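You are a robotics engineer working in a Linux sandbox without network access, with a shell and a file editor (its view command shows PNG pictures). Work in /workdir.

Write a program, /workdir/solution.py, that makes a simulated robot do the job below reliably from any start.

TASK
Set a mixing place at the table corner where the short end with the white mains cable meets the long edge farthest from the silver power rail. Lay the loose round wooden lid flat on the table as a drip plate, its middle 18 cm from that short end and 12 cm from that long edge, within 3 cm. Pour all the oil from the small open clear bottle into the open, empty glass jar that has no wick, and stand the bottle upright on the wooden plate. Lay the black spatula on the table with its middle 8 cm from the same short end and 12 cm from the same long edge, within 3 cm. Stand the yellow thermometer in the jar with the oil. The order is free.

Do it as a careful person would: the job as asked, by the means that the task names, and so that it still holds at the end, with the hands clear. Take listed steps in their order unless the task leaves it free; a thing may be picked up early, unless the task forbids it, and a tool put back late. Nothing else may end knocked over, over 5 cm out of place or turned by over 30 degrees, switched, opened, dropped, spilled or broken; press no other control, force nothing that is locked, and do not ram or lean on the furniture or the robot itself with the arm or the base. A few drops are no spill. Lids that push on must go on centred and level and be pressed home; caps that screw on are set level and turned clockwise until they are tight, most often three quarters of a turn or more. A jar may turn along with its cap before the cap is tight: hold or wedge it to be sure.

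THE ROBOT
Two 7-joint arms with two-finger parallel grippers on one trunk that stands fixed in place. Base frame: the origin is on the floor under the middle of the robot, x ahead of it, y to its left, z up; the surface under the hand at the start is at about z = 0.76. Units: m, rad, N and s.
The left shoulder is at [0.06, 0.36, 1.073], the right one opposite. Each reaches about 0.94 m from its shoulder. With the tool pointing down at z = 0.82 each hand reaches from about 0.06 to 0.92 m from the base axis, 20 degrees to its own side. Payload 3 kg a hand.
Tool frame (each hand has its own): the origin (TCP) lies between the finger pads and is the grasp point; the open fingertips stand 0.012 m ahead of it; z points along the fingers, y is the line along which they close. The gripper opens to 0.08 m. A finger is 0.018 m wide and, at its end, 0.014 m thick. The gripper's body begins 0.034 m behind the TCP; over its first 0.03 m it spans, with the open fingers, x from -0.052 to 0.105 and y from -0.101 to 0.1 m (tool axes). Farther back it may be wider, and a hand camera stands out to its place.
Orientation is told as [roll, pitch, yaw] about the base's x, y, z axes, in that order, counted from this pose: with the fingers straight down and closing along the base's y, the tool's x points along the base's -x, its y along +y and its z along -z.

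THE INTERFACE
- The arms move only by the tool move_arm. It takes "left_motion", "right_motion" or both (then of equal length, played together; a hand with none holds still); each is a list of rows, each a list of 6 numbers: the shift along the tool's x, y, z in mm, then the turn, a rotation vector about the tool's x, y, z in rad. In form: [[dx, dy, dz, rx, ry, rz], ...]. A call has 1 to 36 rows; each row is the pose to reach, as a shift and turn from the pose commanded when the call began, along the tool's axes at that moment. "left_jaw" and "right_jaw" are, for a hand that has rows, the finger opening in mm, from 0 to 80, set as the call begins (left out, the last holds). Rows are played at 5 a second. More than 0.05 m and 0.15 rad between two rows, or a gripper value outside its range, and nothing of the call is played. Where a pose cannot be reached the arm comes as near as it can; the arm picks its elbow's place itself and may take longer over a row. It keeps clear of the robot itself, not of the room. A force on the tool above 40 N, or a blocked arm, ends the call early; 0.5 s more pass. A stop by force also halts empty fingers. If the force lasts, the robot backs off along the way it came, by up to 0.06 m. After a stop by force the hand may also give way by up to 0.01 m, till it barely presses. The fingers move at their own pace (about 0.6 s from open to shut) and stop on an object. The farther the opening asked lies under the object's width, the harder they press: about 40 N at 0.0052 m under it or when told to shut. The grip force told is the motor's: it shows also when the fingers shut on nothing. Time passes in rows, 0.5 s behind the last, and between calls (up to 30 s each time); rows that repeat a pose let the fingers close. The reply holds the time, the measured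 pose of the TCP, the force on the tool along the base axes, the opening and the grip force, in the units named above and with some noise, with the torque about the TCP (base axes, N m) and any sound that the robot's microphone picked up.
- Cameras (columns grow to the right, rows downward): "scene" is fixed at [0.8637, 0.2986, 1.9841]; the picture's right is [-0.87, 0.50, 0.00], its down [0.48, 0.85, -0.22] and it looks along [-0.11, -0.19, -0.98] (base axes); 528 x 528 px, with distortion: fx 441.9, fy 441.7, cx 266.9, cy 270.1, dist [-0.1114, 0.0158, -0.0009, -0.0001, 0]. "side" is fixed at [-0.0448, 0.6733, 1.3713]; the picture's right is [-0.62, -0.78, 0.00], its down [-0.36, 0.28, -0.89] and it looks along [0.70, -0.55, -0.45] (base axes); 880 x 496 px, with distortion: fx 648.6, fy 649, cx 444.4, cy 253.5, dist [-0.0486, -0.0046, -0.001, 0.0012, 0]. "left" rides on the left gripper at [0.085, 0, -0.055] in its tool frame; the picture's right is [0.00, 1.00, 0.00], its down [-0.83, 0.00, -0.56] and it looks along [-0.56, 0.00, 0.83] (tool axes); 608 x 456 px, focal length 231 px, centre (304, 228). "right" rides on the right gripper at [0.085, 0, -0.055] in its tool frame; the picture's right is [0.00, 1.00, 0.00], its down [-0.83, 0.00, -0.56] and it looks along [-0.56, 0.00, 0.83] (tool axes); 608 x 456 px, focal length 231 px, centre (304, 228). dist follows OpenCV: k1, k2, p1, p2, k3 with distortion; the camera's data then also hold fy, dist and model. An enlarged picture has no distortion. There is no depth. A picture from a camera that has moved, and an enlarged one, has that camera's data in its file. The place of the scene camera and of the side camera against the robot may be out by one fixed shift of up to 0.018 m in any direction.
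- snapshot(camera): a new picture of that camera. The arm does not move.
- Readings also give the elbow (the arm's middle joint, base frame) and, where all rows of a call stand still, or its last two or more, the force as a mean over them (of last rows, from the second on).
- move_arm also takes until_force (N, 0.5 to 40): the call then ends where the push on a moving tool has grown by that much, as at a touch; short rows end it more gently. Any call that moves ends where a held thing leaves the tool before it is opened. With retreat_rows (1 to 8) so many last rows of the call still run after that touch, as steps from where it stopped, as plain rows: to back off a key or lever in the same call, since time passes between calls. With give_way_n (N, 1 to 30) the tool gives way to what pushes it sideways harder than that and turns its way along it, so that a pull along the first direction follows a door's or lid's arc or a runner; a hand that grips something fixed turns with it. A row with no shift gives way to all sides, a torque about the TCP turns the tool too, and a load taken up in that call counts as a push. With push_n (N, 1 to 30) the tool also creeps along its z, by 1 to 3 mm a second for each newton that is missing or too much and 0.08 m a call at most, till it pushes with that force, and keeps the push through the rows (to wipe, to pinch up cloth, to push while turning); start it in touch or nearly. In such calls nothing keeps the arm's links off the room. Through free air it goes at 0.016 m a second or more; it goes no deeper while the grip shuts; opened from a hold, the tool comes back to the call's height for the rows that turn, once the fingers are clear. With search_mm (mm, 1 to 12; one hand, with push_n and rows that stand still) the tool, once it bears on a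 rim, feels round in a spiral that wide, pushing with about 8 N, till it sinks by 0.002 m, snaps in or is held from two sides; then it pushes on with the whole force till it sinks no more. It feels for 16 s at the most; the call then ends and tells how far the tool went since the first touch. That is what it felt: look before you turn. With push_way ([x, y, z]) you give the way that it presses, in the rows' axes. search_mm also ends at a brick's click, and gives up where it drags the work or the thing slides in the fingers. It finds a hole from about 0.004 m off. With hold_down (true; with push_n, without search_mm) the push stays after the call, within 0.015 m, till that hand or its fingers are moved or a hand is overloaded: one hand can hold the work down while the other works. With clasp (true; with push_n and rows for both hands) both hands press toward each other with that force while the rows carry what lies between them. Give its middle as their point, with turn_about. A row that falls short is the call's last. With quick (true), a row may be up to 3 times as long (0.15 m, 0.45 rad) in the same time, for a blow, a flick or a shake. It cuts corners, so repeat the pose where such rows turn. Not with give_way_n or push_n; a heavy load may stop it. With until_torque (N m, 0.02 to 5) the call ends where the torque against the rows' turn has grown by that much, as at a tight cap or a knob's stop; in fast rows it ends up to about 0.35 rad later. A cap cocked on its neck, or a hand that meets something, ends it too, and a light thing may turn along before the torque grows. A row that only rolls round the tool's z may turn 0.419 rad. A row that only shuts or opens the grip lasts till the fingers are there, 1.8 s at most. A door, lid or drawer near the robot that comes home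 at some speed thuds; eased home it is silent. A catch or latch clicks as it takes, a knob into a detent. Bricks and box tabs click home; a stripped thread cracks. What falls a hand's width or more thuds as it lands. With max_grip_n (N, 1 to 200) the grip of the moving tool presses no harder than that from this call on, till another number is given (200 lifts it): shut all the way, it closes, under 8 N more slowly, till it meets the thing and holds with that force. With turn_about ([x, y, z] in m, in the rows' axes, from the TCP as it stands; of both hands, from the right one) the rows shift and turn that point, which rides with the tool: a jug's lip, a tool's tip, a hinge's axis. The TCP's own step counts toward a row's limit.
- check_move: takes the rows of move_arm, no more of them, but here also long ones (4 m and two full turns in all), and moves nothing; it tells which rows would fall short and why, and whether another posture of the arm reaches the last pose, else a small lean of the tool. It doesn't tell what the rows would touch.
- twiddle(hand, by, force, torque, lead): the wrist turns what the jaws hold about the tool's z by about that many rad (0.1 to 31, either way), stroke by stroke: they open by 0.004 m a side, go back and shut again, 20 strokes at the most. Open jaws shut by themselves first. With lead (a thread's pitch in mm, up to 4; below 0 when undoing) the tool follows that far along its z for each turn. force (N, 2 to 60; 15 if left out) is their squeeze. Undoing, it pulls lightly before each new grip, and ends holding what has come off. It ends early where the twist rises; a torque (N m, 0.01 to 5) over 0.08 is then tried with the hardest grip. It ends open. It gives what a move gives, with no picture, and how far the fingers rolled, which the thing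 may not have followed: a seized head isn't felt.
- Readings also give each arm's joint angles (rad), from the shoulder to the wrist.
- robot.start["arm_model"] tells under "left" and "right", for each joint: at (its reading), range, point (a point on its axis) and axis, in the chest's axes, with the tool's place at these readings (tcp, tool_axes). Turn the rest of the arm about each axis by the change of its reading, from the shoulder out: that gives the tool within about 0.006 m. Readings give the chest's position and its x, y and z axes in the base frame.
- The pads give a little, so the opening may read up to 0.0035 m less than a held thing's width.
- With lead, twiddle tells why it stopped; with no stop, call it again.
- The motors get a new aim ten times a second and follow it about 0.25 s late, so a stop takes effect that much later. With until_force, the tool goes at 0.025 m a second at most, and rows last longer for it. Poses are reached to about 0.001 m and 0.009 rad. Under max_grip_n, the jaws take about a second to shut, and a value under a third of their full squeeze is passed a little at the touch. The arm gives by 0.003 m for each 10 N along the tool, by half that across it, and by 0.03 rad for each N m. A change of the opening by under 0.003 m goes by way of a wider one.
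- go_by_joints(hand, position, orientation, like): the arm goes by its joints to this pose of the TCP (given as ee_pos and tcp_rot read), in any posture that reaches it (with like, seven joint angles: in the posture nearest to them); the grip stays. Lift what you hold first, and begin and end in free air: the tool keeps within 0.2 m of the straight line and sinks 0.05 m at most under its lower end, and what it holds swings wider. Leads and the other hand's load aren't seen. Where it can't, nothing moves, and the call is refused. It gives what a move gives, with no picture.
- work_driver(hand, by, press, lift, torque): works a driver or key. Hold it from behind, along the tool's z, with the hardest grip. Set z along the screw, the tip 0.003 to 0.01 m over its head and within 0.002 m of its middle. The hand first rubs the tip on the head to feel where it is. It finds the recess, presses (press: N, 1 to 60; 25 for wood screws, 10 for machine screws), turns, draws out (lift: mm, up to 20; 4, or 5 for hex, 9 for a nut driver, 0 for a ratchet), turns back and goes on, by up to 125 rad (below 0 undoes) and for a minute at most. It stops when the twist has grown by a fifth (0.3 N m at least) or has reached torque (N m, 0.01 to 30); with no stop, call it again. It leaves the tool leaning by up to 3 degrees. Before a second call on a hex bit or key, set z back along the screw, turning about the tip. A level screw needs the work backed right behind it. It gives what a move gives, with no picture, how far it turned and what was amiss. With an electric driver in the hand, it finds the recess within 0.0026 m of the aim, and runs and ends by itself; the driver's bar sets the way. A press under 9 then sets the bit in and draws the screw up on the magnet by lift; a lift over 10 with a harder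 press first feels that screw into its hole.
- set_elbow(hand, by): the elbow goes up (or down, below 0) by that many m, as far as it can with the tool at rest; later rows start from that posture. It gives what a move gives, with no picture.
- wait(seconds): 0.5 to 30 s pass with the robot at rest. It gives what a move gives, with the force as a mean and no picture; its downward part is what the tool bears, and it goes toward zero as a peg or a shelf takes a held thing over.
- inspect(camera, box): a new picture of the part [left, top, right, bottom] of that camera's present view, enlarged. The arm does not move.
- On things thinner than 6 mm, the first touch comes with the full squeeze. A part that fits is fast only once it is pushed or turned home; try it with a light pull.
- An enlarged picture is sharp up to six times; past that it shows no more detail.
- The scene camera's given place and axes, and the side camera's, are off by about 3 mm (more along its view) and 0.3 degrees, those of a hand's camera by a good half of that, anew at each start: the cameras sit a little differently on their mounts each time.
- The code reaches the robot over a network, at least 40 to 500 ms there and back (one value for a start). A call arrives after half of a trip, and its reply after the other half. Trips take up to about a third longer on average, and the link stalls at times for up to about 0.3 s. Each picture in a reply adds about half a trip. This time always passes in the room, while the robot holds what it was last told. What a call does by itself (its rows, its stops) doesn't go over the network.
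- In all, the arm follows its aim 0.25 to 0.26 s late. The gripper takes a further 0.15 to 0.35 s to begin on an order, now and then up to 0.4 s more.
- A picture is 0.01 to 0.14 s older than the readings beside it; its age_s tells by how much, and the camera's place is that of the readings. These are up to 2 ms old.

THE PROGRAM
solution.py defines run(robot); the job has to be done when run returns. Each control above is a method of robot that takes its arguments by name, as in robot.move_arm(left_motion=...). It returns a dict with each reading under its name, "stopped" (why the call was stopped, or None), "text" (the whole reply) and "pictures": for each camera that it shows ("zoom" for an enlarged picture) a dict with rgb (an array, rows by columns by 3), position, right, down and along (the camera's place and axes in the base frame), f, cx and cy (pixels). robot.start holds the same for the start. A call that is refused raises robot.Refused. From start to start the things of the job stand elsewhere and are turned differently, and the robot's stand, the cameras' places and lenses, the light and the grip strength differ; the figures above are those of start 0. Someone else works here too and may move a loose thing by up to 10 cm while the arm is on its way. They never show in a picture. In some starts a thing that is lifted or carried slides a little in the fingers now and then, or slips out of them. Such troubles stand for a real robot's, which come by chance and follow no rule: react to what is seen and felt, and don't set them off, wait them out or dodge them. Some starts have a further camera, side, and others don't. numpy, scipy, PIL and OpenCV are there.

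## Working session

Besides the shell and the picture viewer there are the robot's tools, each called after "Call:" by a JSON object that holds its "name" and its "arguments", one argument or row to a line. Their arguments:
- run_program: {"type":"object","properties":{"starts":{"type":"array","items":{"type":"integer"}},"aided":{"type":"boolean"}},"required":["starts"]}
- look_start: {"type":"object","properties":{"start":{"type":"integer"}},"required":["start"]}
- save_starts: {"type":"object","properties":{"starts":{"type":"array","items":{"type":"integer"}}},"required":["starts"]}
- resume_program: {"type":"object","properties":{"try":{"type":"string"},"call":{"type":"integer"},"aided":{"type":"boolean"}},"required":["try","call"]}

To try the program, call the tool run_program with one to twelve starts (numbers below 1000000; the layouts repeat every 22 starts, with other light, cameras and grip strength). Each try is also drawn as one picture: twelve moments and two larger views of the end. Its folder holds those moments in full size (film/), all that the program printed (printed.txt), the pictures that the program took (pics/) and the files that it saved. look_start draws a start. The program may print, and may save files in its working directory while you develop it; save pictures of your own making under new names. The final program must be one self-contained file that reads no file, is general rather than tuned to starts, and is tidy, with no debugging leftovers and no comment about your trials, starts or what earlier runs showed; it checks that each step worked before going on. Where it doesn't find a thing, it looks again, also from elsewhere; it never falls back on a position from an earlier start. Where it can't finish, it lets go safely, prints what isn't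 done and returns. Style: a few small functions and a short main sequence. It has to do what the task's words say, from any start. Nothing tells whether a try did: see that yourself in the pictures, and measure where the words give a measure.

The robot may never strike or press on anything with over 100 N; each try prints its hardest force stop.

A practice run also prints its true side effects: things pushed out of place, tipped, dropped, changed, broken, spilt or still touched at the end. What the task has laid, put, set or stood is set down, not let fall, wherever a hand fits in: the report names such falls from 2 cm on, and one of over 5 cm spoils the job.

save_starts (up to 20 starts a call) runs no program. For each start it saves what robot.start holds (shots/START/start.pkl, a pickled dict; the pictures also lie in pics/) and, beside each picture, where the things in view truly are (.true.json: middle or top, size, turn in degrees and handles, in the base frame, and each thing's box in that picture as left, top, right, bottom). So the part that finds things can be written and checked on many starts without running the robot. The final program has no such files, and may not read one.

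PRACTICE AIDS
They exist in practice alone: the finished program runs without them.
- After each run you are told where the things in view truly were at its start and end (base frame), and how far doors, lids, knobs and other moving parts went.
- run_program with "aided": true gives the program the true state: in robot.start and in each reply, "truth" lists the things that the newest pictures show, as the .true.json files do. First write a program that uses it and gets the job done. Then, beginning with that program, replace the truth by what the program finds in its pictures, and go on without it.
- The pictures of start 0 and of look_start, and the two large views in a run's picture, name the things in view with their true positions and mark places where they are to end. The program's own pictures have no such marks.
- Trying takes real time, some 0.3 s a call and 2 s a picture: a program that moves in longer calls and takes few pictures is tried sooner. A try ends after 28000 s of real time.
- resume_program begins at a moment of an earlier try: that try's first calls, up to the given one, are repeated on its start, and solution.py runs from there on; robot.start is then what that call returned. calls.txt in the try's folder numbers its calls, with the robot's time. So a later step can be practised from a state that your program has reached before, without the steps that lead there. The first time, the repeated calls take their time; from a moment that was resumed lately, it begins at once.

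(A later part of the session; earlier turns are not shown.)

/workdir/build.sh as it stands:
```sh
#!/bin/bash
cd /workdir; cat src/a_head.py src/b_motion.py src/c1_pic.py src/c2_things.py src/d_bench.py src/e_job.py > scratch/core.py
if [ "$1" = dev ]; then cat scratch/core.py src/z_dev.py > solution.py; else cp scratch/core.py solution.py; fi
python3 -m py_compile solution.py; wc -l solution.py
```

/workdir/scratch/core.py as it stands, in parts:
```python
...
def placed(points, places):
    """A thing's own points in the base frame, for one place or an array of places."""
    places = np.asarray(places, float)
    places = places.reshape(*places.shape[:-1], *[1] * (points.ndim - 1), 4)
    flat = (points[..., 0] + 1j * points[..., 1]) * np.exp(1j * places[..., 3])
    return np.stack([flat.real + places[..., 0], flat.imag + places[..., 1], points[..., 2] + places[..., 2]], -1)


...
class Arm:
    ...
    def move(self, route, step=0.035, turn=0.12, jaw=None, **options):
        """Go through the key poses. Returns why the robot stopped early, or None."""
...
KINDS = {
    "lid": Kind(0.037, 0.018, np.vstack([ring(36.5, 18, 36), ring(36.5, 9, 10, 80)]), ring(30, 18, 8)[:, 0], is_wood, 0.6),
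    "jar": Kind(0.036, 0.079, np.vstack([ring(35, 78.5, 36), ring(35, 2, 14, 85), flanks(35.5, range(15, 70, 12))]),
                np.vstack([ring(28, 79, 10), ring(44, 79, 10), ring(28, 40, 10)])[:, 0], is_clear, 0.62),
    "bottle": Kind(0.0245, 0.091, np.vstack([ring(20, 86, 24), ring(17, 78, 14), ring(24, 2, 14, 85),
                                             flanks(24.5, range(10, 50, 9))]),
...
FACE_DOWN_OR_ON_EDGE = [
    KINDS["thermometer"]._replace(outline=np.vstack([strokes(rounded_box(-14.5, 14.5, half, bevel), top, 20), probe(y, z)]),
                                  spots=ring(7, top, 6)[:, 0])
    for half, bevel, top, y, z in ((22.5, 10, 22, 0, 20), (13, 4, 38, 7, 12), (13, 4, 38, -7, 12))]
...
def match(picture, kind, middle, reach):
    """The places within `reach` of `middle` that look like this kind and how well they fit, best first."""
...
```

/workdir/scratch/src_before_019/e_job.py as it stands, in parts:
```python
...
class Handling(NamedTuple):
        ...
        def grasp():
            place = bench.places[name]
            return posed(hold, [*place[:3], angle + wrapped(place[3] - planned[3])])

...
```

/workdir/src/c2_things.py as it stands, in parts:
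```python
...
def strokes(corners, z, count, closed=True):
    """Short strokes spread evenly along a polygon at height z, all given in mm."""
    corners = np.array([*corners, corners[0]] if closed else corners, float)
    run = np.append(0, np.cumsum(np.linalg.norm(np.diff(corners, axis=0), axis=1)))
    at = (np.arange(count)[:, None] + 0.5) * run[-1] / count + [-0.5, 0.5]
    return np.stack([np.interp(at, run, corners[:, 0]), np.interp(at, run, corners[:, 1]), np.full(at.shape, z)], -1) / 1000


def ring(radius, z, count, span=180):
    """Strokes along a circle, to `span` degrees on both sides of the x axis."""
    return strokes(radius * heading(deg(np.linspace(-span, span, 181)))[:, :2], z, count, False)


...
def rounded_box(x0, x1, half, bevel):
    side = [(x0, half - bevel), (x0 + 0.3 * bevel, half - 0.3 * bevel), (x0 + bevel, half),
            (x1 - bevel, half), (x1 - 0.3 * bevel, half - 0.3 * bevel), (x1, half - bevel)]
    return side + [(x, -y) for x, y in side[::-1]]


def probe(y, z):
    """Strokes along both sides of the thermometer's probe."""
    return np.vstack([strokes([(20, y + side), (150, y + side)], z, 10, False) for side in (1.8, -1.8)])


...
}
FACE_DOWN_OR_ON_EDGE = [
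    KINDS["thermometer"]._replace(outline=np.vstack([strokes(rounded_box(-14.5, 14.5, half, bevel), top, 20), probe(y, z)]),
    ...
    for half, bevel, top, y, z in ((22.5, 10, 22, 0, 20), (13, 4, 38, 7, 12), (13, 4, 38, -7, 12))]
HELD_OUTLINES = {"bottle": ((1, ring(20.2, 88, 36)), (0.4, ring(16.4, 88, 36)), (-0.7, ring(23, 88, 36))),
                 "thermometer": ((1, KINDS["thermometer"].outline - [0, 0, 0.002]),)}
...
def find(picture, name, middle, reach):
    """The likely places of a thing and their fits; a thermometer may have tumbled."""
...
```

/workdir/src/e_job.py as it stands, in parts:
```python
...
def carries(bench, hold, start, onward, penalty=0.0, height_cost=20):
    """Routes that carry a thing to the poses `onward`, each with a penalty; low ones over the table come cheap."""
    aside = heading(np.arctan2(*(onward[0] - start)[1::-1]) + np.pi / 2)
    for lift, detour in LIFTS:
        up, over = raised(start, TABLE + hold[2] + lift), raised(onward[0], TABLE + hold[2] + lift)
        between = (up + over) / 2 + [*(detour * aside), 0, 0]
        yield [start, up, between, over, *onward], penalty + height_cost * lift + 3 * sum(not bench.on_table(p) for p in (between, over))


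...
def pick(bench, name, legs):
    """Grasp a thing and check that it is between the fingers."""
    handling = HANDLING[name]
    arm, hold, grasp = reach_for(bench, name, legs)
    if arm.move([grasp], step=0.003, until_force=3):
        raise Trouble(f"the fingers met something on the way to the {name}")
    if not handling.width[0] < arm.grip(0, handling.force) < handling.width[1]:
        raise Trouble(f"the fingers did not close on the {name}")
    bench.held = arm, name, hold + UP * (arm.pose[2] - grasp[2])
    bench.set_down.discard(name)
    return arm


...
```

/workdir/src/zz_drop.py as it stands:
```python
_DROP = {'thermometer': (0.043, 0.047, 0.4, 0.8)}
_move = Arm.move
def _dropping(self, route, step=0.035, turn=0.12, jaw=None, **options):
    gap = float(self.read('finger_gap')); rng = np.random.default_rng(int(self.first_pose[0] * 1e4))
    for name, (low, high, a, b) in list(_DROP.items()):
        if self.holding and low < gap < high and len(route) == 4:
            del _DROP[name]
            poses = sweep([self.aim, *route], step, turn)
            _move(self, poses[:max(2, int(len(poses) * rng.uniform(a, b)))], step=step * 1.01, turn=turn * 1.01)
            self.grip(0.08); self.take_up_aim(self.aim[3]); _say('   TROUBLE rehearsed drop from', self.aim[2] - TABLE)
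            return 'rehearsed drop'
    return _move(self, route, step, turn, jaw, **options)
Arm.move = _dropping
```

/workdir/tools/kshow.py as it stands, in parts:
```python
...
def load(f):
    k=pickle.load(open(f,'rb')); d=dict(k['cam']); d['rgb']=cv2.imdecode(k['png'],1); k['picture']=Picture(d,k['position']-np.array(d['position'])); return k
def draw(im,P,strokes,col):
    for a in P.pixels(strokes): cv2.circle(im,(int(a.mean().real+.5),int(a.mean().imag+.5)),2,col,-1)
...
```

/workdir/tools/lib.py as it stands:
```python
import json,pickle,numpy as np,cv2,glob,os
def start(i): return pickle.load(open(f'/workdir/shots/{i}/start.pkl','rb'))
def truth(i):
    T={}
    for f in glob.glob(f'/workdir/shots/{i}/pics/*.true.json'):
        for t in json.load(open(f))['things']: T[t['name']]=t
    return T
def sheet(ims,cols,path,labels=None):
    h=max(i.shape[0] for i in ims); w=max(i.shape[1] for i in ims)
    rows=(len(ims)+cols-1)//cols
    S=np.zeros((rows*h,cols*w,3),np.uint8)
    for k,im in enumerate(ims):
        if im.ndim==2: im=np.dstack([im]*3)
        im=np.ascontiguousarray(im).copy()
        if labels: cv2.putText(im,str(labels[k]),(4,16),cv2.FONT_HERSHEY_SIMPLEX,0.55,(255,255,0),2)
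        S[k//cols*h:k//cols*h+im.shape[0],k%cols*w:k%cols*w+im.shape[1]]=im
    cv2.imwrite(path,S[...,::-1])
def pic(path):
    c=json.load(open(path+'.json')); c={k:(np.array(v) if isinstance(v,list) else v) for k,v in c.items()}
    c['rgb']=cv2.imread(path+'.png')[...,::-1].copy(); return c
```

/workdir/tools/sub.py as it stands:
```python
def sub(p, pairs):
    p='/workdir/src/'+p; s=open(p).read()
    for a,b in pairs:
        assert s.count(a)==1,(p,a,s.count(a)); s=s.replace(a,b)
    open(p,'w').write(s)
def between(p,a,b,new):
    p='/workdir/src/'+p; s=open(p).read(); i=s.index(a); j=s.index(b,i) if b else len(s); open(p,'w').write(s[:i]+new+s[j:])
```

```bash
cd /workdir && for r in 39 40 41 42; do echo "== $r"; awk '/rehearsed drop from/{f=1} f' runs/021_start$r/log.txt | grep -E "TROUBLE|TRUTH|FIND therm|GRASP|HOLD|_jaw=0 |STOPPED" | sed -e 's/q\[[^]]*\]//' -e 's/err right [^ ]* //' | cut -c1-170 | head -32; grep -B2 "rehearsed drop from" runs/021_start$r/log.txt | sed -e 's/q\[[^]]*\]//' | cut -c1-170 | head -2; done; python3 tools/stand.py 021
```

```text
== 39
   TROUBLE rehearsed drop from 0.15839999999999999
   TROUBLE the left hand did not get there: rehearsed drop
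   FIND thermometer d=1.61 reach=0.02 fits  0.0s
   FIND thermometer d=1.67 reach=0.45 fits 0.02 xy -334.2,-149.9 a -13.1 1.5s
   FIND thermometer d=0.70 reach=0.45 fits 0.20/0.15/0.13 xy 144.6,33.2 a -166.6 1.3s
   FIND thermometer d=0.80 reach=0.45 fits 0.31 xy 271.1,-166.7 a 121.0 1.8s
   FIND thermometer d=0.44 reach=0.45 fits 0.23/0.13/0.11 xy -341.6,-158.8 a -40.3 1.4s
   FIND thermometer d=0.48 reach=0.45 fits 0.02 xy -347.8,-190.1 a 72.4 1.4s
   FIND thermometer d=0.49 reach=0.45 fits 0.02 xy -331.1,-120.3 a -30.0 1.6s
121 t=253.7 move_arm left_jaw=80.0 max_grip_n=200 left[7] p[0.6433, 0.3138, 0.9184] r[0.0, -0.38, -0.906] F[-0.6, -0.4, 0.5] gap 0.0795 g0.0  TEXT heard: thud, thud, thud
      TRUTH thermometer [0.746, 0.238, 0.018] y-124.0 t87
== 40
   TROUBLE rehearsed drop from 0.14659999999999995
   TROUBLE the left hand did not get there: rehearsed drop
   FIND thermometer d=1.33 reach=0.02 fits  0.0s
   FIND thermometer d=1.38 reach=0.45 fits 0.80 xy 0.0,1.3 a 0.4 0.6s
   GRASP thermometer left [0.    0.    0.019 3.142 0.419] angle -4.23 7s
   FIND thermometer d=0.36 reach=0.125 fits 0.95 xy 1.0,2.3 a 0.2 0.3s
   FIND thermometer d=0.16 reach=0.035 fits 0.96 xy -0.5,0.6 a -0.3 0.4s
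   FIND thermometer d=0.14 reach=0.02 fits 0.96 xy -0.6,0.9 a -0.3 0.3s
145 t=283.6 move_arm left_jaw=0 max_grip_n=200 left[7] p[0.6493, 0.1481, 0.7795] r[0.002, 0.415, -1.108] F[0.4, 0.1, -0.4] gap 0.0444 g20.8 
      TRUTH thermometer [0.501, 0.077, 0.974] y-180.0 t156
   HOLD thermometer fit 0.94 change mm [-3.  -0.2 -2.2] deg [ 0. -0.] now [-3.0000e-03 -2.0000e-04  1.7300e-02  3.1416e+00  4.1890e-01]
      TRUTH thermometer [0.491, 0.077, 0.974] y165.0 t156
   HOLD thermometer fit 0.93 change mm [-3.4  0.  -2.6] deg [ 0. -0.] now [-0.0034  0.      0.0169  3.1416  0.4189]
      TRUTH thermometer [0.493, 0.078, 0.92] y165.0 t156
      TRUTH thermometer [0.495, 0.09, 0.874] y165.0 t156
      TRUTH thermometer [0.496, 0.088, 0.845] y165.0 t141
161 t=309.8 move_arm until_force=1.5 left[7] p[0.4864, 0.0514, 0.9034] r[0.002, -0.447, -1.831] F[-0.7, 0.2, 0.0] gap 0.0444 g20.4  STOPPED stopped in row 3 (left hand): 
      TRUTH thermometer [0.496, 0.087, 0.843] y165.0 t138
125 t=249.8 move_arm left_jaw=80.0 max_grip_n=200 left[7] p[0.6491, 0.145, 0.9066] r[0.001, -0.323, -1.1] F[-0.1, -0.3, -1.1] gap 0.0797 g0.1  TEXT heard: thud
      TRUTH thermometer [0.617, 0.209, 0.774] y-153.0 t90
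== 41
   TROUBLE rehearsed drop from 0.22229999999999994
   TROUBLE the left hand did not get there: rehearsed drop
   FIND thermometer d=1.24 reach=0.02 fits  0.0s
   FIND thermometer d=1.26 reach=0.45 fits 0.89 xy -103.3,39.6 a 114.9 2.0s
   GRASP thermometer right [0.    0.    0.018 3.142 0.   ] angle -0.94 5s
   FIND thermometer d=0.34 reach=0.125 fits 0.89 xy -102.7,41.9 a 113.0 0.8s
   FIND thermometer d=0.16 reach=0.035 fits 0.76 xy -94.8,29.7 a 113.7 0.9s
   FIND thermometer d=0.33 reach=0.125 fits 0.92 xy -103.0,42.3 a 113.0 0.8s
   GRASP thermometer right [0.    0.    0.018 3.142 0.   ] angle -0.98 4s
   FIND thermometer d=0.34 reach=0.125 fits 0.91 xy -102.7,42.0 a 113.0 0.9s
   FIND thermometer d=0.16 reach=0.035 fits 0.77/0.62 xy -104.0,44.2 a 113.7 0.8s
   FIND thermometer d=0.16 reach=0.014 fits 0.76/0.62 xy -103.1,44.8 a 113.0 0.8s
   FIND thermometer d=0.15 reach=0.014 fits 0.76/0.62 xy -104.0,44.2 a 113.5 1.1s
   FIND thermometer d=0.14 reach=0.02 fits 0.67 xy -96.9,32.7 a 114.2 1.0s
153 t=300.7 move_arm until_force=3 right[14] p[0.6284, -0.2242, 0.7812] r[0.0, 0.002, 2.18] F[-0.1, -0.7, -0.3] gap 0.0658 g0.1  STOPPED stopped in row 13 (right hand): t
   TROUBLE the fingers met something on the way to the thermometer
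   FIND thermometer d=1.33 reach=0.02 fits 0.89 xy -103.3,39.4 a 114.9 0.7s
   GRASP thermometer right [0.    0.    0.018 3.142 0.   ] angle -0.96 6s
   FIND thermometer d=0.34 reach=0.125 fits 0.93 xy -103.1,42.4 a 113.0 1.1s
   FIND thermometer d=0.16 reach=0.035 fits 0.76/0.63 xy -103.5,45.1 a 112.7 0.9s
   FIND thermometer d=0.16 reach=0.014 fits 0.76/0.64 xy -103.1,44.6 a 112.7 0.8s
   FIND thermometer d=0.15 reach=0.014 fits 0.77/0.62 xy -104.4,44.2 a 113.7 0.9s
   FIND thermometer d=0.34 reach=0.125 fits 0.89 xy -103.0,42.1 a 113.0 0.9s
   GRASP thermometer right [0.    0.    0.018 3.142 0.   ] angle -0.98 5s
   FIND thermometer d=0.34 reach=0.125 fits 0.90 xy -102.6,42.0 a 112.7 0.9s
   FIND thermometer d=0.16 reach=0.035 fits 0.76 xy -95.0,29.6 a 113.7 1.1s
   FIND thermometer d=0.33 reach=0.125 fits 0.92 xy -103.1,41.9 a 113.0 1.0s
   GRASP thermometer right [0.    0.    0.018 3.142 0.   ] angle -0.98 5s
   FIND thermometer d=0.34 reach=0.125 fits 0.92 xy -103.2,42.1 a 113.2 1.0s
   FIND thermometer d=0.16 reach=0.035 fits 0.79 xy -94.9,30.0 a 113.7 1.0s
   FIND thermometer d=0.33 reach=0.125 fits 0.90 xy -102.9,42.4 a 113.0 1.0s
   GRASP thermometer right [0.    0.    0.018 3.142 0.   ] angle -0.98 6s
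122 t=252.8 move_arm left_jaw=80.0 max_grip_n=200 left[7] p[0.5545, 0.007, 0.9823] r[0.005, -0.708, -1.873] F[-0.2, -0.9, 0.3] gap 0.0795 g0.0  TEXT heard: thud
      TRUTH thermometer [0.657, -0.272, 0.773] y-79.0 t99
== 42
   TROUBLE rehearsed drop from 0.1663
   TROUBLE the left hand did not get there: rehearsed drop
   FIND thermometer d=1.29 reach=0.02 fits  0.0s
   FIND thermometer d=1.33 reach=0.45 fits 0.86 xy 1.3,2.3 a 0.3 0.7s
   GRASP thermometer left [0.    0.    0.018 3.142 0.279] angle -4.08 4s
   FIND thermometer d=0.35 reach=0.125 fits 0.95 xy -0.2,0.0 a 0.3 0.4s
   FIND thermometer d=0.16 reach=0.035 fits 0.98 xy 0.1,0.2 a 0.3 0.3s
   FIND thermometer d=0.14 reach=0.02 fits 0.99 xy 0.4,0.2 a 0.6 0.3s
146 t=285.8 move_arm left_jaw=0 max_grip_n=200 left[7] p[0.6606, 0.1818, 0.7785] r[-0.002, 0.281, -0.939] F[0.0, -0.3, 0.3] gap 0.0441 g34.8 
      TRUTH thermometer [0.482, 0.146, 0.977] y95.0 t155
   HOLD thermometer fit 0.95 change mm [-1.9  0.  -4.9] deg [0. 0.] now [-1.9000e-03  0.0000e+00  1.3600e-02  3.1416e+00  2.7930e-01]
      TRUTH thermometer [0.477, 0.146, 0.976] y95.0 t155
      TRUTH thermometer [0.477, 0.145, 0.923] y95.0 t155
      TRUTH thermometer [0.489, 0.146, 0.876] y95.0 t155
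      TRUTH thermometer [0.488, 0.146, 0.847] y95.0 t140
160 t=314.1 move_arm until_force=1.5 left[7] p[0.447, 0.1427, 0.897] r[0.002, -0.586, -3.066] F[-0.2, -0.9, 1.0] gap 0.0441 g35.0  STOPPED stopped in row 7 (left hand): t
      TRUTH thermometer [0.489, 0.146, 0.844] y95.0 t138
      TRUTH thermometer [0.491, 0.146, 0.843] y95.0 t139
126 t=251.8 move_arm left_jaw=80.0 max_grip_n=200 left[7] p[0.6503, 0.1699, 0.9263] r[0.004, -0.429, -1.126] F[0.4, -0.7, 0.4] gap 0.0801 g0.1  TEXT heard: thud
      TRUTH thermometer [0.62, 0.237, 0.774] y-144.0 t90
021_start39 
021_start40 [124 lean64 b54 s149 z83 DOWN] FELL [159 lean24 b8 s1 z33] [160 lean39 b27 s-0 z14] [162 lean42 b29 s-1 z14]
021_start41 
021_start42 [159 lean40 b26 s2 z17] [160 lean42 b29 s2 z15 stop [-0.2, -0.9, 1.0]] [161 lean41 b30 s2 z14]
```

```bash
cd /workdir && ls runs/021_start41/ | grep find_ther | sed -n '6,20p' | tr '\n' ' '; cat > /tmp/v.py <<'E'
import sys; sys.path.insert(0,'/workdir/tools')
from kshow import *
fs=sorted(glob.glob('/workdir/runs/021_start41/k_1[345]*_find_ther.pkl'))[:12]
R=[]
for f in fs:
    k=load(f); P=k['picture']; d=np.linalg.norm(P.position-k['middle'][:3])
    res=[(match(P,kind,k['middle'],min(k['reach'],0.125)) or [(np.zeros(4),0)])[0] for kind in [KINDS['thermometer']]+FACE_DOWN_OR_ON_EDGE]
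    print(f[-20:],round(d,2),[(round(float(fit),2),np.round(p[:2],3).tolist()) for p,fit in res])
    if d<0.4 and len(R)<6:
        i=int(np.argmax([r[1] for r in res])); im=P.data['rgb'].copy(); draw(im,P,placed(([KINDS['thermometer']]+FACE_DOWN_OR_ON_EDGE)[i].outline,res[i][0]),(255,0,0))
        s=450/max(im.shape[:2]); R.append((cv2.resize(im,None,fx=s,fy=s,interpolation=cv2.INTER_AREA),f[-19:-14]+str(i)))
sheet([r[0] for r in R],3,'/workdir/view/a.png',[r[1] for r in R])
E
python3 /tmp/v.py
```

```text
k_113_find_ther.pkl k_115_find_ther.pkl k_134_find_ther.pkl k_138_find_ther.pkl k_140_find_ther.pkl k_142_find_ther.pkl k_146_find_ther.pkl k_148_find_ther.pkl k_149_find_ther.pkl k_150_find_ther.pkl k_152_find_ther.pkl k_165_find_ther.pkl k_169_find_ther.pkl k_171_find_ther.pkl k_172_find_ther.pkl /k_134_find_ther.pkl 1.26 [(0.0, [0.0, 0.0]), (0.0, [0.0, 0.0]), (0.0, [0.0, 0.0]), (0.0, [0.0, 0.0])]
/k_138_find_ther.pkl 0.34 [(0.39, [0.629, -0.242]), (0.75, [0.626, -0.206]), (0.89, [0.622, -0.217]), (0.62, [0.622, -0.217])]
/k_140_find_ther.pkl 0.16 [(0.43, [0.633, -0.247]), (0.57, [0.63, -0.213]), (0.76, [0.63, -0.229]), (0.57, [0.619, -0.214])]
/k_142_find_ther.pkl 0.33 [(0.43, [0.621, -0.211]), (0.75, [0.624, -0.207]), (0.92, [0.622, -0.217]), (0.63, [0.622, -0.217])]
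/k_146_find_ther.pkl 0.34 [(0.41, [0.626, -0.242]), (0.73, [0.626, -0.206]), (0.91, [0.622, -0.217]), (0.62, [0.622, -0.217])]
/k_148_find_ther.pkl 0.16 [(0.43, [0.631, -0.246]), (0.56, [0.619, -0.195]), (0.77, [0.621, -0.215]), (0.63, [0.62, -0.214])]
/k_149_find_ther.pkl 0.16 [(0.34, [0.627, -0.227]), (0.55, [0.627, -0.211]), (0.76, [0.622, -0.214]), (0.62, [0.62, -0.214])]
/k_150_find_ther.pkl 0.15 [(0.43, [0.629, -0.246]), (0.54, [0.632, -0.217]), (0.76, [0.621, -0.215]), (0.62, [0.619, -0.214])]
/k_152_find_ther.pkl 0.14 [(0.37, [0.637, -0.222]), (0.52, [0.625, -0.202]), (0.67, [0.628, -0.226]), (0.58, [0.628, -0.226])]
```

View /workdir/view/a.png

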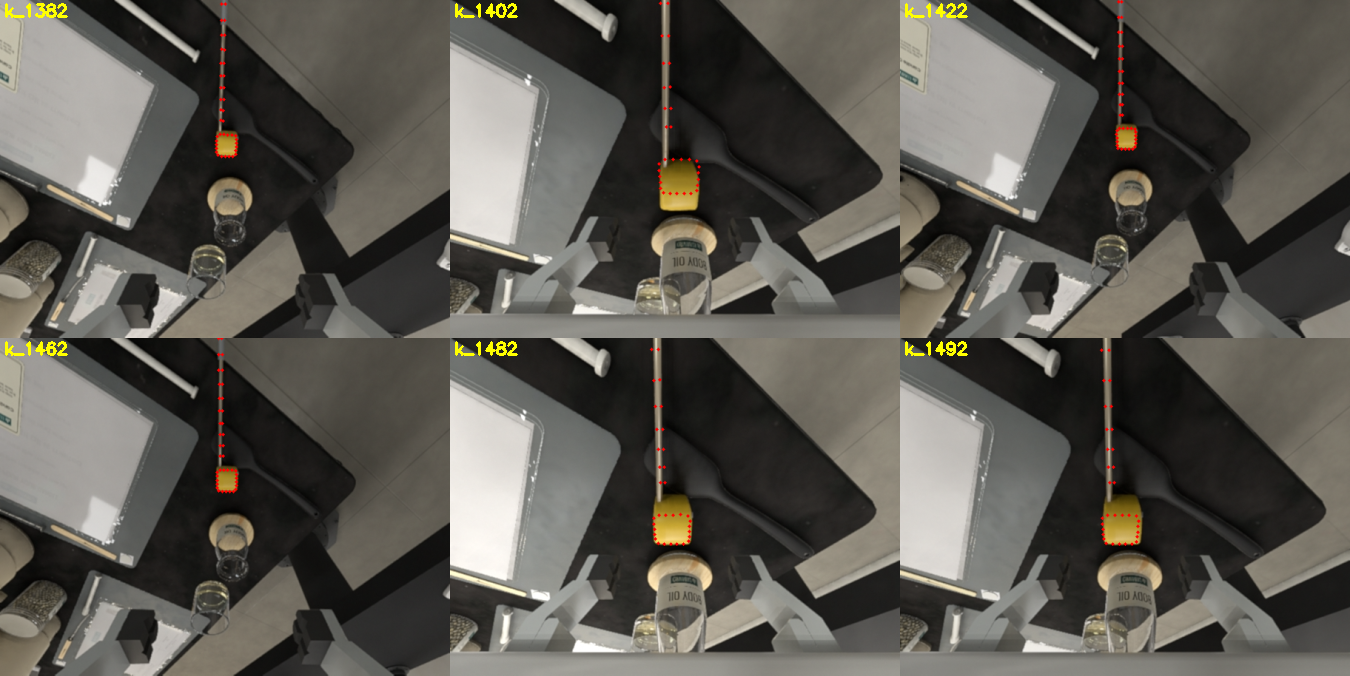

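```bash
cd /workdir && python3 - <<'E'
import sys; sys.path.insert(0,'/workdir/tools')
from sub import *
between('c2_things.py','FACE_DOWN_OR_ON_EDGE = [','HELD_OUTLINES =','''FACE_DOWN_OR_ON_EDGE = [KINDS["thermometer"]._replace(
    outline=np.vstack([*(strokes(rounded_box(-14.5, 14.5, half, bevel), z, 14) for z in (8, top)), probe(*probe_at)]),
    spots=ring(7, top, 6)[:, 0])
    for half, bevel, top, probe_at in ((22.5, 10, 22, (0, 20)), (13, 3, 38, (8, 14)), (13, 3, 38, (-8, 14)))]
''')
sub('e_job.py',[('''    if arm.move([grasp], step=0.003, until_force=3):
''','''    arm.move([grasp], step=0.003, until_force=3)
    if np.linalg.norm(arm.aim[:3] - grasp[:3]) > 0.006:
'''),
('''        between = (up + over) / 2 + [*(detour * aside), 0, 0]
''','''        between = up + (over - up) * [0.5, 0.5, 0, 0.5, 0] + [*(detour * aside), 0, 0]
''')])
E
./build.sh dev; python3 /tmp/v.py;  python3 tools/kshow.py 018_start29:155,158,159 >/dev/null; python3 - <<'E'
import sys; sys.path.insert(0,'/workdir/tools')
from kshow import *
for f in sorted(glob.glob('/workdir/runs/018_start29/k_15[589]*_find_ther.pkl'))+sorted(glob.glob('/workdir/runs/021_start39/k_1[3-9]*_find_ther.pkl')):
    k=load(f); print(f[-34:],[(round(float(fit),2),np.round(p,3).tolist()) for p,fit in find(k['picture'],'thermometer',k['middle'],k['reach'])[:2]])
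E
```

```text
1202 solution.py
/k_134_find_ther.pkl 1.26 [(0.0, [0.0, 0.0]), (0.0, [0.0, 0.0]), (0.0, [0.0, 0.0]), (0.0, [0.0, 0.0])]
/k_138_find_ther.pkl 0.34 [(0.39, [0.629, -0.242]), (0.67, [0.626, -0.204]), (0.79, [0.622, -0.216]), (0.58, [0.621, -0.216])]
/k_140_find_ther.pkl 0.16 [(0.43, [0.633, -0.247]), (0.51, [0.624, -0.201]), (0.69, [0.627, -0.223]), (0.53, [0.625, -0.223])]
/k_142_find_ther.pkl 0.33 [(0.43, [0.621, -0.211]), (0.66, [0.623, -0.206]), (0.8, [0.622, -0.216]), (0.59, [0.621, -0.216])]
/k_146_find_ther.pkl 0.34 [(0.41, [0.626, -0.242]), (0.66, [0.626, -0.205]), (0.79, [0.622, -0.216]), (0.58, [0.621, -0.216])]
/k_148_find_ther.pkl 0.16 [(0.43, [0.631, -0.246]), (0.52, [0.625, -0.201]), (0.65, [0.626, -0.222]), (0.53, [0.626, -0.223])]
/k_149_find_ther.pkl 0.16 [(0.34, [0.627, -0.227]), (0.49, [0.63, -0.21]), (0.62, [0.621, -0.213]), (0.54, [0.626, -0.223])]
/k_150_find_ther.pkl 0.15 [(0.43, [0.629, -0.246]), (0.44, [0.632, -0.216]), (0.65, [0.627, -0.222]), (0.53, [0.626, -0.223])]
/k_152_find_ther.pkl 0.14 [(0.37, [0.637, -0.222]), (0.45, [0.632, -0.213]), (0.63, [0.628, -0.225]), (0.53, [0.628, -0.227])]
ns/018_start29/k_155_find_ther.pkl [(0.92, [0.548, -0.008, 0.76, 0.974])]
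ns/018_start29/k_158_find_ther.pkl [(0.84, [0.546, -0.01, 0.76, 0.961])]
ns/018_start29/k_159_find_ther.pkl [(0.79, [0.546, -0.01, 0.76, 0.961])]
ns/021_start39/k_132_find_ther.pkl [(0.02, [0.468, 0.05, 0.76, 2.319])]
ns/021_start39/k_133_find_ther.pkl [(0.2, [0.947, 0.233, 0.76, -0.36]), (0.15, [0.494, 0.478, 0.76, 0.376])]
ns/021_start39/k_134_find_ther.pkl [(0.26, [1.074, 0.033, 0.76, -1.649]), (0.19, [1.095, 0.052, 0.76, 0.45])]
ns/021_start39/k_137_find_ther.pkl [(0.23, [0.461, 0.041, 0.76, 1.845]), (0.13, [0.493, 0.032, 0.76, 1.051])]
ns/021_start39/k_144_find_ther.pkl [(0.02, [0.454, 0.009, 0.76, -2.471])]
ns/021_start39/k_150_find_ther.pkl [(0.02, [0.471, 0.079, 0.76, 2.025])]
```

```bash
cd /workdir && python3 - <<'E'
import sys; sys.path.insert(0,'/workdir/tools')
from sub import *
between('c2_things.py','FACE_DOWN_OR_ON_EDGE = [','HELD_OUTLINES =','''

def tumbled(half_width, bevel, height, probe_y, probe_z):
    """The thermometer when it does not lie face up: the outline of its head as seen from over the probe."""
    head = strokes(rounded_box(-14.5, 14.5, half_width, bevel), height / 2, 20)
    outline = np.vstack([head - head[..., :1] * [0, 0, height / 50], probe(probe_y, probe_z)])
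    return KINDS["thermometer"]._replace(outline=outline, spots=ring(7, height / 2, 6)[:, 0])


FACE_DOWN_OR_ON_EDGE = (tumbled(22.5, 10, 28, 0, 20), tumbled(13, 3, 48, 8, 14), tumbled(13, 3, 48, -8, 14))
''')
E
./build.sh dev; python3 /tmp/v.py; python3 - <<'E'
import sys; sys.path.insert(0,'/workdir/tools')
from kshow import *
for f in sorted(glob.glob('/workdir/runs/018_start29/k_15[589]*_find_ther.pkl'))+sorted(glob.glob('/workdir/runs/021_start39/k_1[3-9]*_find_ther.pkl')):
    k=load(f); print(f[-34:],[(round(float(fit),2),np.round(p,3).tolist()) for p,fit in find(k['picture'],'thermometer',k['middle'],k['reach'])[:2]])
E
sed -i 's/0.047, 0.4, 0.8/0.047, 0.62, 0.8/' src/zz_drop.py; cat src/zz_drop.py >> solution.py
```

```text
1208 solution.py
ns/018_start29/k_155_find_ther.pkl [(0.96, [0.548, -0.008, 0.76, 0.978])]
ns/018_start29/k_158_find_ther.pkl [(0.9, [0.544, -0.013, 0.76, 0.957])]
ns/018_start29/k_159_find_ther.pkl [(0.86, [0.544, -0.013, 0.76, 0.961])]
ns/021_start39/k_132_find_ther.pkl [(0.02, [0.468, 0.05, 0.76, 2.319])]
ns/021_start39/k_133_find_ther.pkl [(0.2, [0.947, 0.233, 0.76, -0.36]), (0.15, [0.494, 0.478, 0.76, 0.376])]
ns/021_start39/k_134_find_ther.pkl [(0.31, [0.485, -0.305, 0.76, -0.802])]
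ns/021_start39/k_137_find_ther.pkl [(0.23, [0.461, 0.041, 0.76, 1.845]), (0.13, [0.493, 0.032, 0.76, 1.051])]
ns/021_start39/k_144_find_ther.pkl [(0.02, [0.454, 0.009, 0.76, -2.471])]
ns/021_start39/k_150_find_ther.pkl [(0.02, [0.471, 0.079, 0.76, 2.025])]Traceback (most recent call last):
  File "/tmp/v.py", line 7, in <module>
    res=[(match(P,kind,k['middle'],min(k['reach'],0.125)) or [(np.zeros(4),0)])[0] for kind in [KINDS['thermometer']]+FACE_DOWN_OR_ON_EDGE]
                                                                                               ~~~~~~~~~~~~~~~~~~~~~~^~~~~~~~~~~~~~~~~~~~~
TypeError: can only concatenate list (not "tuple") to list
```

```bash
cd /workdir && sed -i 's/+FACE_DOWN_OR_ON_EDGE/+list(FACE_DOWN_OR_ON_EDGE)/g' /tmp/v.py && python3 /tmp/v.py
```

```text
/k_134_find_ther.pkl 1.26 [(0.0, [0.0, 0.0]), (0.0, [0.0, 0.0]), (0.0, [0.0, 0.0]), (0.0, [0.0, 0.0])]
/k_138_find_ther.pkl 0.34 [(0.39, [0.629, -0.242]), (0.71, [0.626, -0.206]), (0.86, [0.622, -0.217]), (0.57, [0.621, -0.216])]
/k_140_find_ther.pkl 0.16 [(0.43, [0.633, -0.247]), (0.51, [0.613, -0.2]), (0.8, [0.622, -0.214]), (0.53, [0.619, -0.217])]
/k_142_find_ther.pkl 0.33 [(0.43, [0.621, -0.211]), (0.7, [0.626, -0.21]), (0.87, [0.622, -0.216]), (0.58, [0.622, -0.216])]
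/k_146_find_ther.pkl 0.34 [(0.41, [0.626, -0.242]), (0.69, [0.626, -0.205]), (0.86, [0.622, -0.216]), (0.6, [0.618, -0.21])]
/k_148_find_ther.pkl 0.16 [(0.43, [0.631, -0.246]), (0.54, [0.619, -0.193]), (0.79, [0.622, -0.213]), (0.52, [0.626, -0.223])]
/k_149_find_ther.pkl 0.16 [(0.34, [0.627, -0.227]), (0.54, [0.62, -0.194]), (0.79, [0.622, -0.213]), (0.54, [0.619, -0.216])]
/k_150_find_ther.pkl 0.15 [(0.43, [0.629, -0.246]), (0.49, [0.631, -0.215]), (0.8, [0.622, -0.213]), (0.52, [0.626, -0.223])]
/k_152_find_ther.pkl 0.14 [(0.37, [0.637, -0.222]), (0.46, [0.626, -0.203]), (0.74, [0.621, -0.211]), (0.48, [0.628, -0.226])]
```

Call:
{"name": "run_program", "arguments": {
  "starts": [41,43,44,45,46],
  "aided": true
}}

```text
start 41: the program ran to its end; ended at 293 s after 152 calls; force stops 0; side effects: thermometer on the floor; thermometer/cap on the floor; picture: runs/022_start41/film.png
truly, at the start (base frame, m): wooden lid middle [0.82, -0.11, 0.771], turned -90.0 degrees; class table top [0.78, 0.67, 0.76], turned -90.0 degrees; oil bottle middle [0.775, 0.08, 0.805], turned 2.0 degrees; candle jar middle [0.508, 0.006, 0.8], turned -157.0 degrees; spatula middle [0.573, 0.129, 0.765], turned 0.0 degrees; thermometer middle [0.562, 0.23, 0.775], turned -90.0 degrees; jar top [0.508, 0.006, 0.77], turned -157.0 degrees; bottle stand middle [0.909, 0.622, 0.78], turned -2.0 degrees; melter lid middle [0.798, 0.31, 0.938], turned 169.0 degrees; probe cap middle [0.488, 0.23, 0.766], turned -90.0 degrees; laminated guide middle [0.581, 0.301, 0.761], turned -89.0 degrees; laminated menu middle [0.585, 0.302, 0.762], turned -89.0 degrees; work mat middle [0.6, 0.3, 0.76], turned -90.0 degrees; screw lid middle [0.795, 0.198, 0.84], turned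 -107.0 degrees; melter handle middle [0.851, 0.264, 0.875], turned to 0.0 degrees (shut 0.0, open 132.0); melter handle middle [0.846, 0.153, 0.875], turned to 0.0 degrees (shut 0.0, open 132.0)
truly, at the end (base frame, m): wooden lid middle [0.561, -0.142, 0.768], turned -55.0 degrees; class table top [0.78, 0.67, 0.76], turned -90.0 degrees; oil bottle middle [0.561, -0.142, 0.822], turned 24.0 degrees; candle jar middle [0.508, 0.006, 0.8], turned -157.0 degrees; spatula middle [0.559, -0.244, 0.764], turned -2.0 degrees; thermometer middle [0.477, 0.374, 0.013], turned 149.0 degrees; jar top [0.508, 0.006, 0.77], turned -157.0 degrees; bottle stand middle [0.909, 0.622, 0.78], turned -2.0 degrees; laminated guide middle [0.581, 0.301, 0.761], turned -89.0 degrees; laminated menu middle [0.585, 0.302, 0.762], turned -89.0 degrees; work mat middle [0.6, 0.3, 0.76], turned -90.0 degrees
truly, parts that move: melter handle turns from 0 (shut) to 132 (open) degrees: 0 at the start, 0 to 0 on the way, 0 at the end; melter handle turns from 0 (shut) to 132 (open) degrees: 0 at the start, 0 to 0 on the way, 0 at the end; melter heat switch turns from 0 (shut) to 14 (open) degrees: -0 at the start, -0 to -0 on the way, -0 at the end; melter handle turns from 0 (shut) to 132 (open) degrees: 0 at the start, 0 to 0 on the way, 0 at the end; power button slides from 0 (shut) to 1 (open) mm: -0 at the start, -0 to -0 on the way, -0 at the end; unit button slides from 0 (shut) to 1 (open) mm: -0 at the start, -0 to -0 on the way, -0 at the end; melter handle turns from 0 (shut) to 132 (open) degrees: 0 at the start, 0 to 0 on the way, 0 at the end
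The thermometer has to wait: the left hand did not get there: rehearsed drop.
Not done: thermometer.

start 43: the program ran to its end; ended at 751 s after 361 calls; force stops 0; side effects: none; picture: runs/022_start43/film.png
truly, at the start (base frame, m): wooden lid middle [0.643, -0.163, 0.771], turned -135.0 degrees; class table top [1.167, 0.417, 0.76], turned -135.0 degrees; oil bottle middle [0.746, 0.004, 0.805], turned -43.0 degrees; candle jar middle [0.503, 0.156, 0.8], turned -23.0 degrees; spatula middle [0.606, 0.187, 0.765], turned -45.0 degrees; thermometer middle [0.701, 0.26, 0.775], turned -135.0 degrees; jar top [0.503, 0.156, 0.77], turned -23.0 degrees; bottle stand middle [1.269, 0.192, 0.78], turned -135.0 degrees; melter lid middle [0.839, -0.065, 0.938], turned -127.0 degrees; probe cap middle [0.649, 0.312, 0.766], turned -135.0 degrees; care card middle [0.681, -0.248, 0.762], turned -43.0 degrees; laminated menu middle [0.686, -0.194, 0.761], turned -43.0 degrees; laminated guide middle [0.689, -0.195, 0.762], turned -44.0 degrees; wick tube middle [0.496, -0.243, 0.766], turned -132.0 degrees; work mat middle [0.698, -0.194, 0.76], turned -43.0 degrees; melter lid middle [0.925, 0.15, 0.938], turned 124.0 degrees
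truly, at the end (base frame, m): wooden lid middle [0.435, 0.0, 0.768], turned -143.0 degrees; class table top [1.167, 0.417, 0.76], turned -135.0 degrees; oil bottle middle [0.432, -0.006, 0.822], turned 29.0 degrees; candle jar middle [0.459, 0.096, 0.8], turned -25.0 degrees; spatula middle [0.367, -0.075, 0.764], turned -48.0 degrees; thermometer middle [0.643, 0.049, 0.775], turned 158.0 degrees; jar top [0.459, 0.096, 0.77], turned -25.0 degrees; bottle stand middle [1.269, 0.192, 0.78], turned -135.0 degrees; wick tube middle [0.496, -0.243, 0.766], turned -132.0 degrees
truly, parts that move: melter handle turns from 0 (shut) to 132 (open) degrees: 0 at the start, 0 to 0 on the way, 0 at the end; melter heat switch turns from 0 (shut) to 14 (open) degrees: -0 at the start, -0 to -0 on the way, -0 at the end; power button slides from 0 (shut) to 1 (open) mm: -0 at the start, -0 to -0 on the way, -0 at the end; unit button slides from 0 (shut) to 1 (open) mm: -0 at the start, -0 to -0 on the way, -0 at the end; melter handle turns from 0 (shut) to 132 (open) degrees: 0 at the start, 0 to 0 on the way, 0 at the end; melter handle turns from 0 (shut) to 132 (open) degrees: 0 at the start, 0 to 0 on the way, 0 at the end; melter handle turns from 0 (shut) to 132 (open) degrees: 0 at the start, 0 to 0 on the way, 0 at the end
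The thermometer has to wait: the left hand did not get there: rehearsed drop.
The thermometer has to wait: the thermometer does not stay where it is seen.
The thermometer has to wait: the thermometer does not stay where it is seen.
The thermometer has to wait: the thermometer does not stay where it is seen.
The thermometer has to wait: the thermometer does not stay where it is seen.
Not done: thermometer.

start 44: the program ran to its end; ended at 430 s after 242 calls; force stops 0; side effects: none; picture: runs/022_start44/film.png
truly, at the start (base frame, m): wooden lid middle [0.643, -0.163, 0.771], turned -135.0 degrees; class table top [1.167, 0.417, 0.76], turned -135.0 degrees; oil bottle middle [0.746, 0.004, 0.805], turned -43.0 degrees; candle jar middle [0.47, 0.146, 0.8], turned 145.0 degrees; spatula middle [0.62, 0.166, 0.765], turned -45.0 degrees; thermometer middle [0.701, 0.26, 0.775], turned -135.0 degrees; jar top [0.47, 0.146, 0.77], turned 145.0 degrees; bottle stand middle [1.203, 0.217, 0.78], turned 147.0 degrees; probe cap middle [0.649, 0.312, 0.766], turned -135.0 degrees; laminated guide middle [0.765, 0.297, 0.761], turned -134.0 degrees; laminated menu middle [0.768, 0.295, 0.762], turned -134.0 degrees; wick tube middle [0.496, -0.243, 0.766], turned -132.0 degrees; work mat middle [0.778, 0.283, 0.76], turned -135.0 degrees; melter lid middle [0.925, 0.15, 0.938], turned 124.0 degrees; screw lid middle [0.844, 0.073, 0.84], turned -152.0 degrees; wick tube middle [0.757, 0.095, 0.767], turned -42.0 degrees
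truly, at the end (base frame, m): wooden lid middle [0.439, -0.001, 0.768], turned -140.0 degrees; class table top [1.167, 0.417, 0.76], turned -135.0 degrees; oil bottle middle [0.439, -0.003, 0.822], turned -26.0 degrees; candle jar middle [0.47, 0.146, 0.8], turned 145.0 degrees; spatula middle [0.365, -0.072, 0.764], turned 133.0 degrees; thermometer middle [0.7, 0.259, 0.775], turned -136.0 degrees; jar top [0.47, 0.146, 0.77], turned 145.0 degrees; bottle stand middle [1.203, 0.217, 0.78], turned 147.0 degrees; wick tube middle [0.496, -0.243, 0.766], turned -132.0 degrees
truly, parts that move: melter handle turns from 0 (shut) to 132 (open) degrees: 0 at the start, 0 to 0 on the way, 0 at the end; melter heat switch turns from 0 (shut) to 14 (open) degrees: -0 at the start, -0 to -0 on the way, -0 at the end; power button slides from 0 (shut) to 1 (open) mm: -0 at the start, -0 to -0 on the way, -0 at the end; unit button slides from 0 (shut) to 1 (open) mm: -0 at the start, -0 to -0 on the way, -0 at the end; melter handle turns from 0 (shut) to 132 (open) degrees: 0 at the start, 0 to 0 on the way, 0 at the end; melter handle turns from 0 (shut) to 132 (open) degrees: 0 at the start, 0 to 0 on the way, 0 at the end; melter handle turns from 0 (shut) to 132 (open) degrees: 0 at the start, 0 to 0 on the way, 0 at the end
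The thermometer has to wait: no free way to carry the thermometer.
The thermometer has to wait: no free way to carry the thermometer.
The thermometer has to wait: no free way to carry the thermometer.
The thermometer has to wait: no free way to carry the thermometer.
The thermometer has to wait: no free way to carry the thermometer.
Not done: thermometer.

start 45: the program ran to its end; ended at 254 s after 146 calls; force stops 0; side effects: none; picture: runs/022_start45/film.png
truly, at the start (base frame, m): wooden lid middle [0.714, -0.163, 0.771], turned -135.0 degrees; class table top [1.238, 0.417, 0.76], turned -135.0 degrees; oil bottle middle [0.817, 0.004, 0.805], turned -43.0 degrees; candle jar middle [0.592, 0.053, 0.8], turned -36.0 degrees; spatula middle [0.691, 0.172, 0.765], turned -45.0 degrees; thermometer middle [0.772, 0.26, 0.775], turned -135.0 degrees; jar top [0.592, 0.053, 0.77], turned -36.0 degrees; bottle stand middle [1.34, 0.191, 0.78], turned -135.0 degrees; wick tube middle [0.567, -0.244, 0.766], turned -132.0 degrees; melter lid middle [0.91, -0.065, 0.938], turned -127.0 degrees
truly, at the end (base frame, m): wooden lid middle [0.507, 0.001, 0.768], turned 157.0 degrees; class table top [1.238, 0.417, 0.76], turned -135.0 degrees; oil bottle middle [0.517, 0.007, 0.822], turned 3.0 degrees; candle jar middle [0.592, 0.053, 0.8], turned -36.0 degrees; spatula middle [0.438, -0.075, 0.764], turned -47.0 degrees; thermometer middle [0.624, 0.197, 0.778], turned 50.0 degrees; jar top [0.592, 0.053, 0.77], turned -36.0 degrees; bottle stand middle [1.34, 0.191, 0.78], turned -135.0 degrees; probe cap middle [0.567, 0.244, 0.791], turned 50.0 degrees
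truly, parts that move: melter handle turns from 0 (shut) to 132 (open) degrees: 0 at the start, 0 to 0 on the way, 0 at the end; melter heat switch turns from 0 (shut) to 14 (open) degrees: -0 at the start, -0 to -0 on the way, -0 at the end; power button slides from 0 (shut) to 1 (open) mm: -0 at the start, -0 to -0 on the way, -0 at the end; unit button slides from 0 (shut) to 1 (open) mm: -0 at the start, -0 to -0 on the way, -0 at the end; melter handle turns from 0 (shut) to 132 (open) degrees: 0 at the start, 0 to 0 on the way, 0 at the end; melter handle turns from 0 (shut) to 132 (open) degrees: 0 at the start, 0 to 0 on the way, 0 at the end; melter handle turns from 0 (shut) to 132 (open) degrees: 0 at the start, 0 to 0 on the way, 0 at the end
The thermometer has to wait: the left hand did not get there: rehearsed drop.
The thermometer has to wait: no free way to grasp the thermometer.
The thermometer has to wait: no free way to grasp the thermometer.
The thermometer has to wait: no free way to grasp the thermometer.
The thermometer has to wait: no free way to grasp the thermometer.
Not done: thermometer.

start 46: the program ran to its end; ended at 642 s after 371 calls; force stops 0; side effects: none; picture: runs/022_start46/film.png
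truly, at the start (base frame, m): wooden lid middle [0.679, -0.198, 0.771], turned -135.0 degrees; class table top [1.202, 0.381, 0.76], turned -135.0 degrees; oil bottle middle [0.781, -0.031, 0.805], turned -43.0 degrees; candle jar middle [0.54, 0.132, 0.8], turned 63.0 degrees; spatula middle [0.671, 0.139, 0.765], turned -45.0 degrees; thermometer middle [0.737, 0.225, 0.775], turned -135.0 degrees; jar top [0.54, 0.132, 0.77], turned 63.0 degrees; bottle stand middle [1.273, 0.16, 0.78], turned 134.0 degrees; wick tube middle [0.531, -0.279, 0.766], turned -132.0 degrees; probe cap middle [0.685, 0.277, 0.766], turned -135.0 degrees; laminated menu middle [0.721, -0.229, 0.761], turned -43.0 degrees; laminated guide middle [0.725, -0.231, 0.762], turned -44.0 degrees; care card middle [0.717, -0.283, 0.762], turned -43.0 degrees; work mat middle [0.733, -0.23, 0.76], turned -43.0 degrees; wick sticker middle [0.68, -0.014, 0.762], turned -121.0 degrees; sticker backing middle [0.68, -0.013, 0.761], turned -121.0 degrees
truly, at the end (base frame, m): wooden lid middle [0.479, -0.038, 0.768], turned -142.0 degrees; class table top [1.202, 0.381, 0.76], turned -135.0 degrees; oil bottle middle [0.487, -0.023, 0.822], turned 33.0 degrees; candle jar middle [0.54, 0.132, 0.8], turned 63.0 degrees; spatula middle [0.409, -0.106, 0.764], turned -47.0 degrees; thermometer middle [0.757, 0.06, 0.775], turned 23.0 degrees; jar top [0.54, 0.132, 0.77], turned 63.0 degrees; bottle stand middle [1.273, 0.16, 0.78], turned 134.0 degrees; wick tube middle [0.531, -0.279, 0.766], turned -132.0 degrees
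truly, parts that move: melter handle turns from 0 (shut) to 132 (open) degrees: 0 at the start, 0 to 0 on the way, 0 at the end; melter heat switch turns from 0 (shut) to 14 (open) degrees: -0 at the start, -0 to -0 on the way, -0 at the end; power button slides from 0 (shut) to 1 (open) mm: -0 at the start, -0 to -0 on the way, -0 at the end; unit button slides from 0 (shut) to 1 (open) mm: -0 at the start, -0 to -0 on the way, -0 at the end; melter handle turns from 0 (shut) to 132 (open) degrees: 0 at the start, 0 to 0 on the way, 0 at the end; melter handle turns from 0 (shut) to 132 (open) degrees: 0 at the start, 0 to 0 on the way, 0 at the end; melter handle turns from 0 (shut) to 132 (open) degrees: 0 at the start, 0 to 0 on the way, 0 at the end
The thermometer has to wait: the left hand did not get there: rehearsed drop.
The thermometer has to wait: the thermometer does not stay where it is seen.
The thermometer has to wait: the thermometer does not stay where it is seen.
The thermometer has to wait: the thermometer does not stay where it is seen.
The thermometer has to wait: the thermometer does not stay where it is seen.
Not done: thermometer.
```

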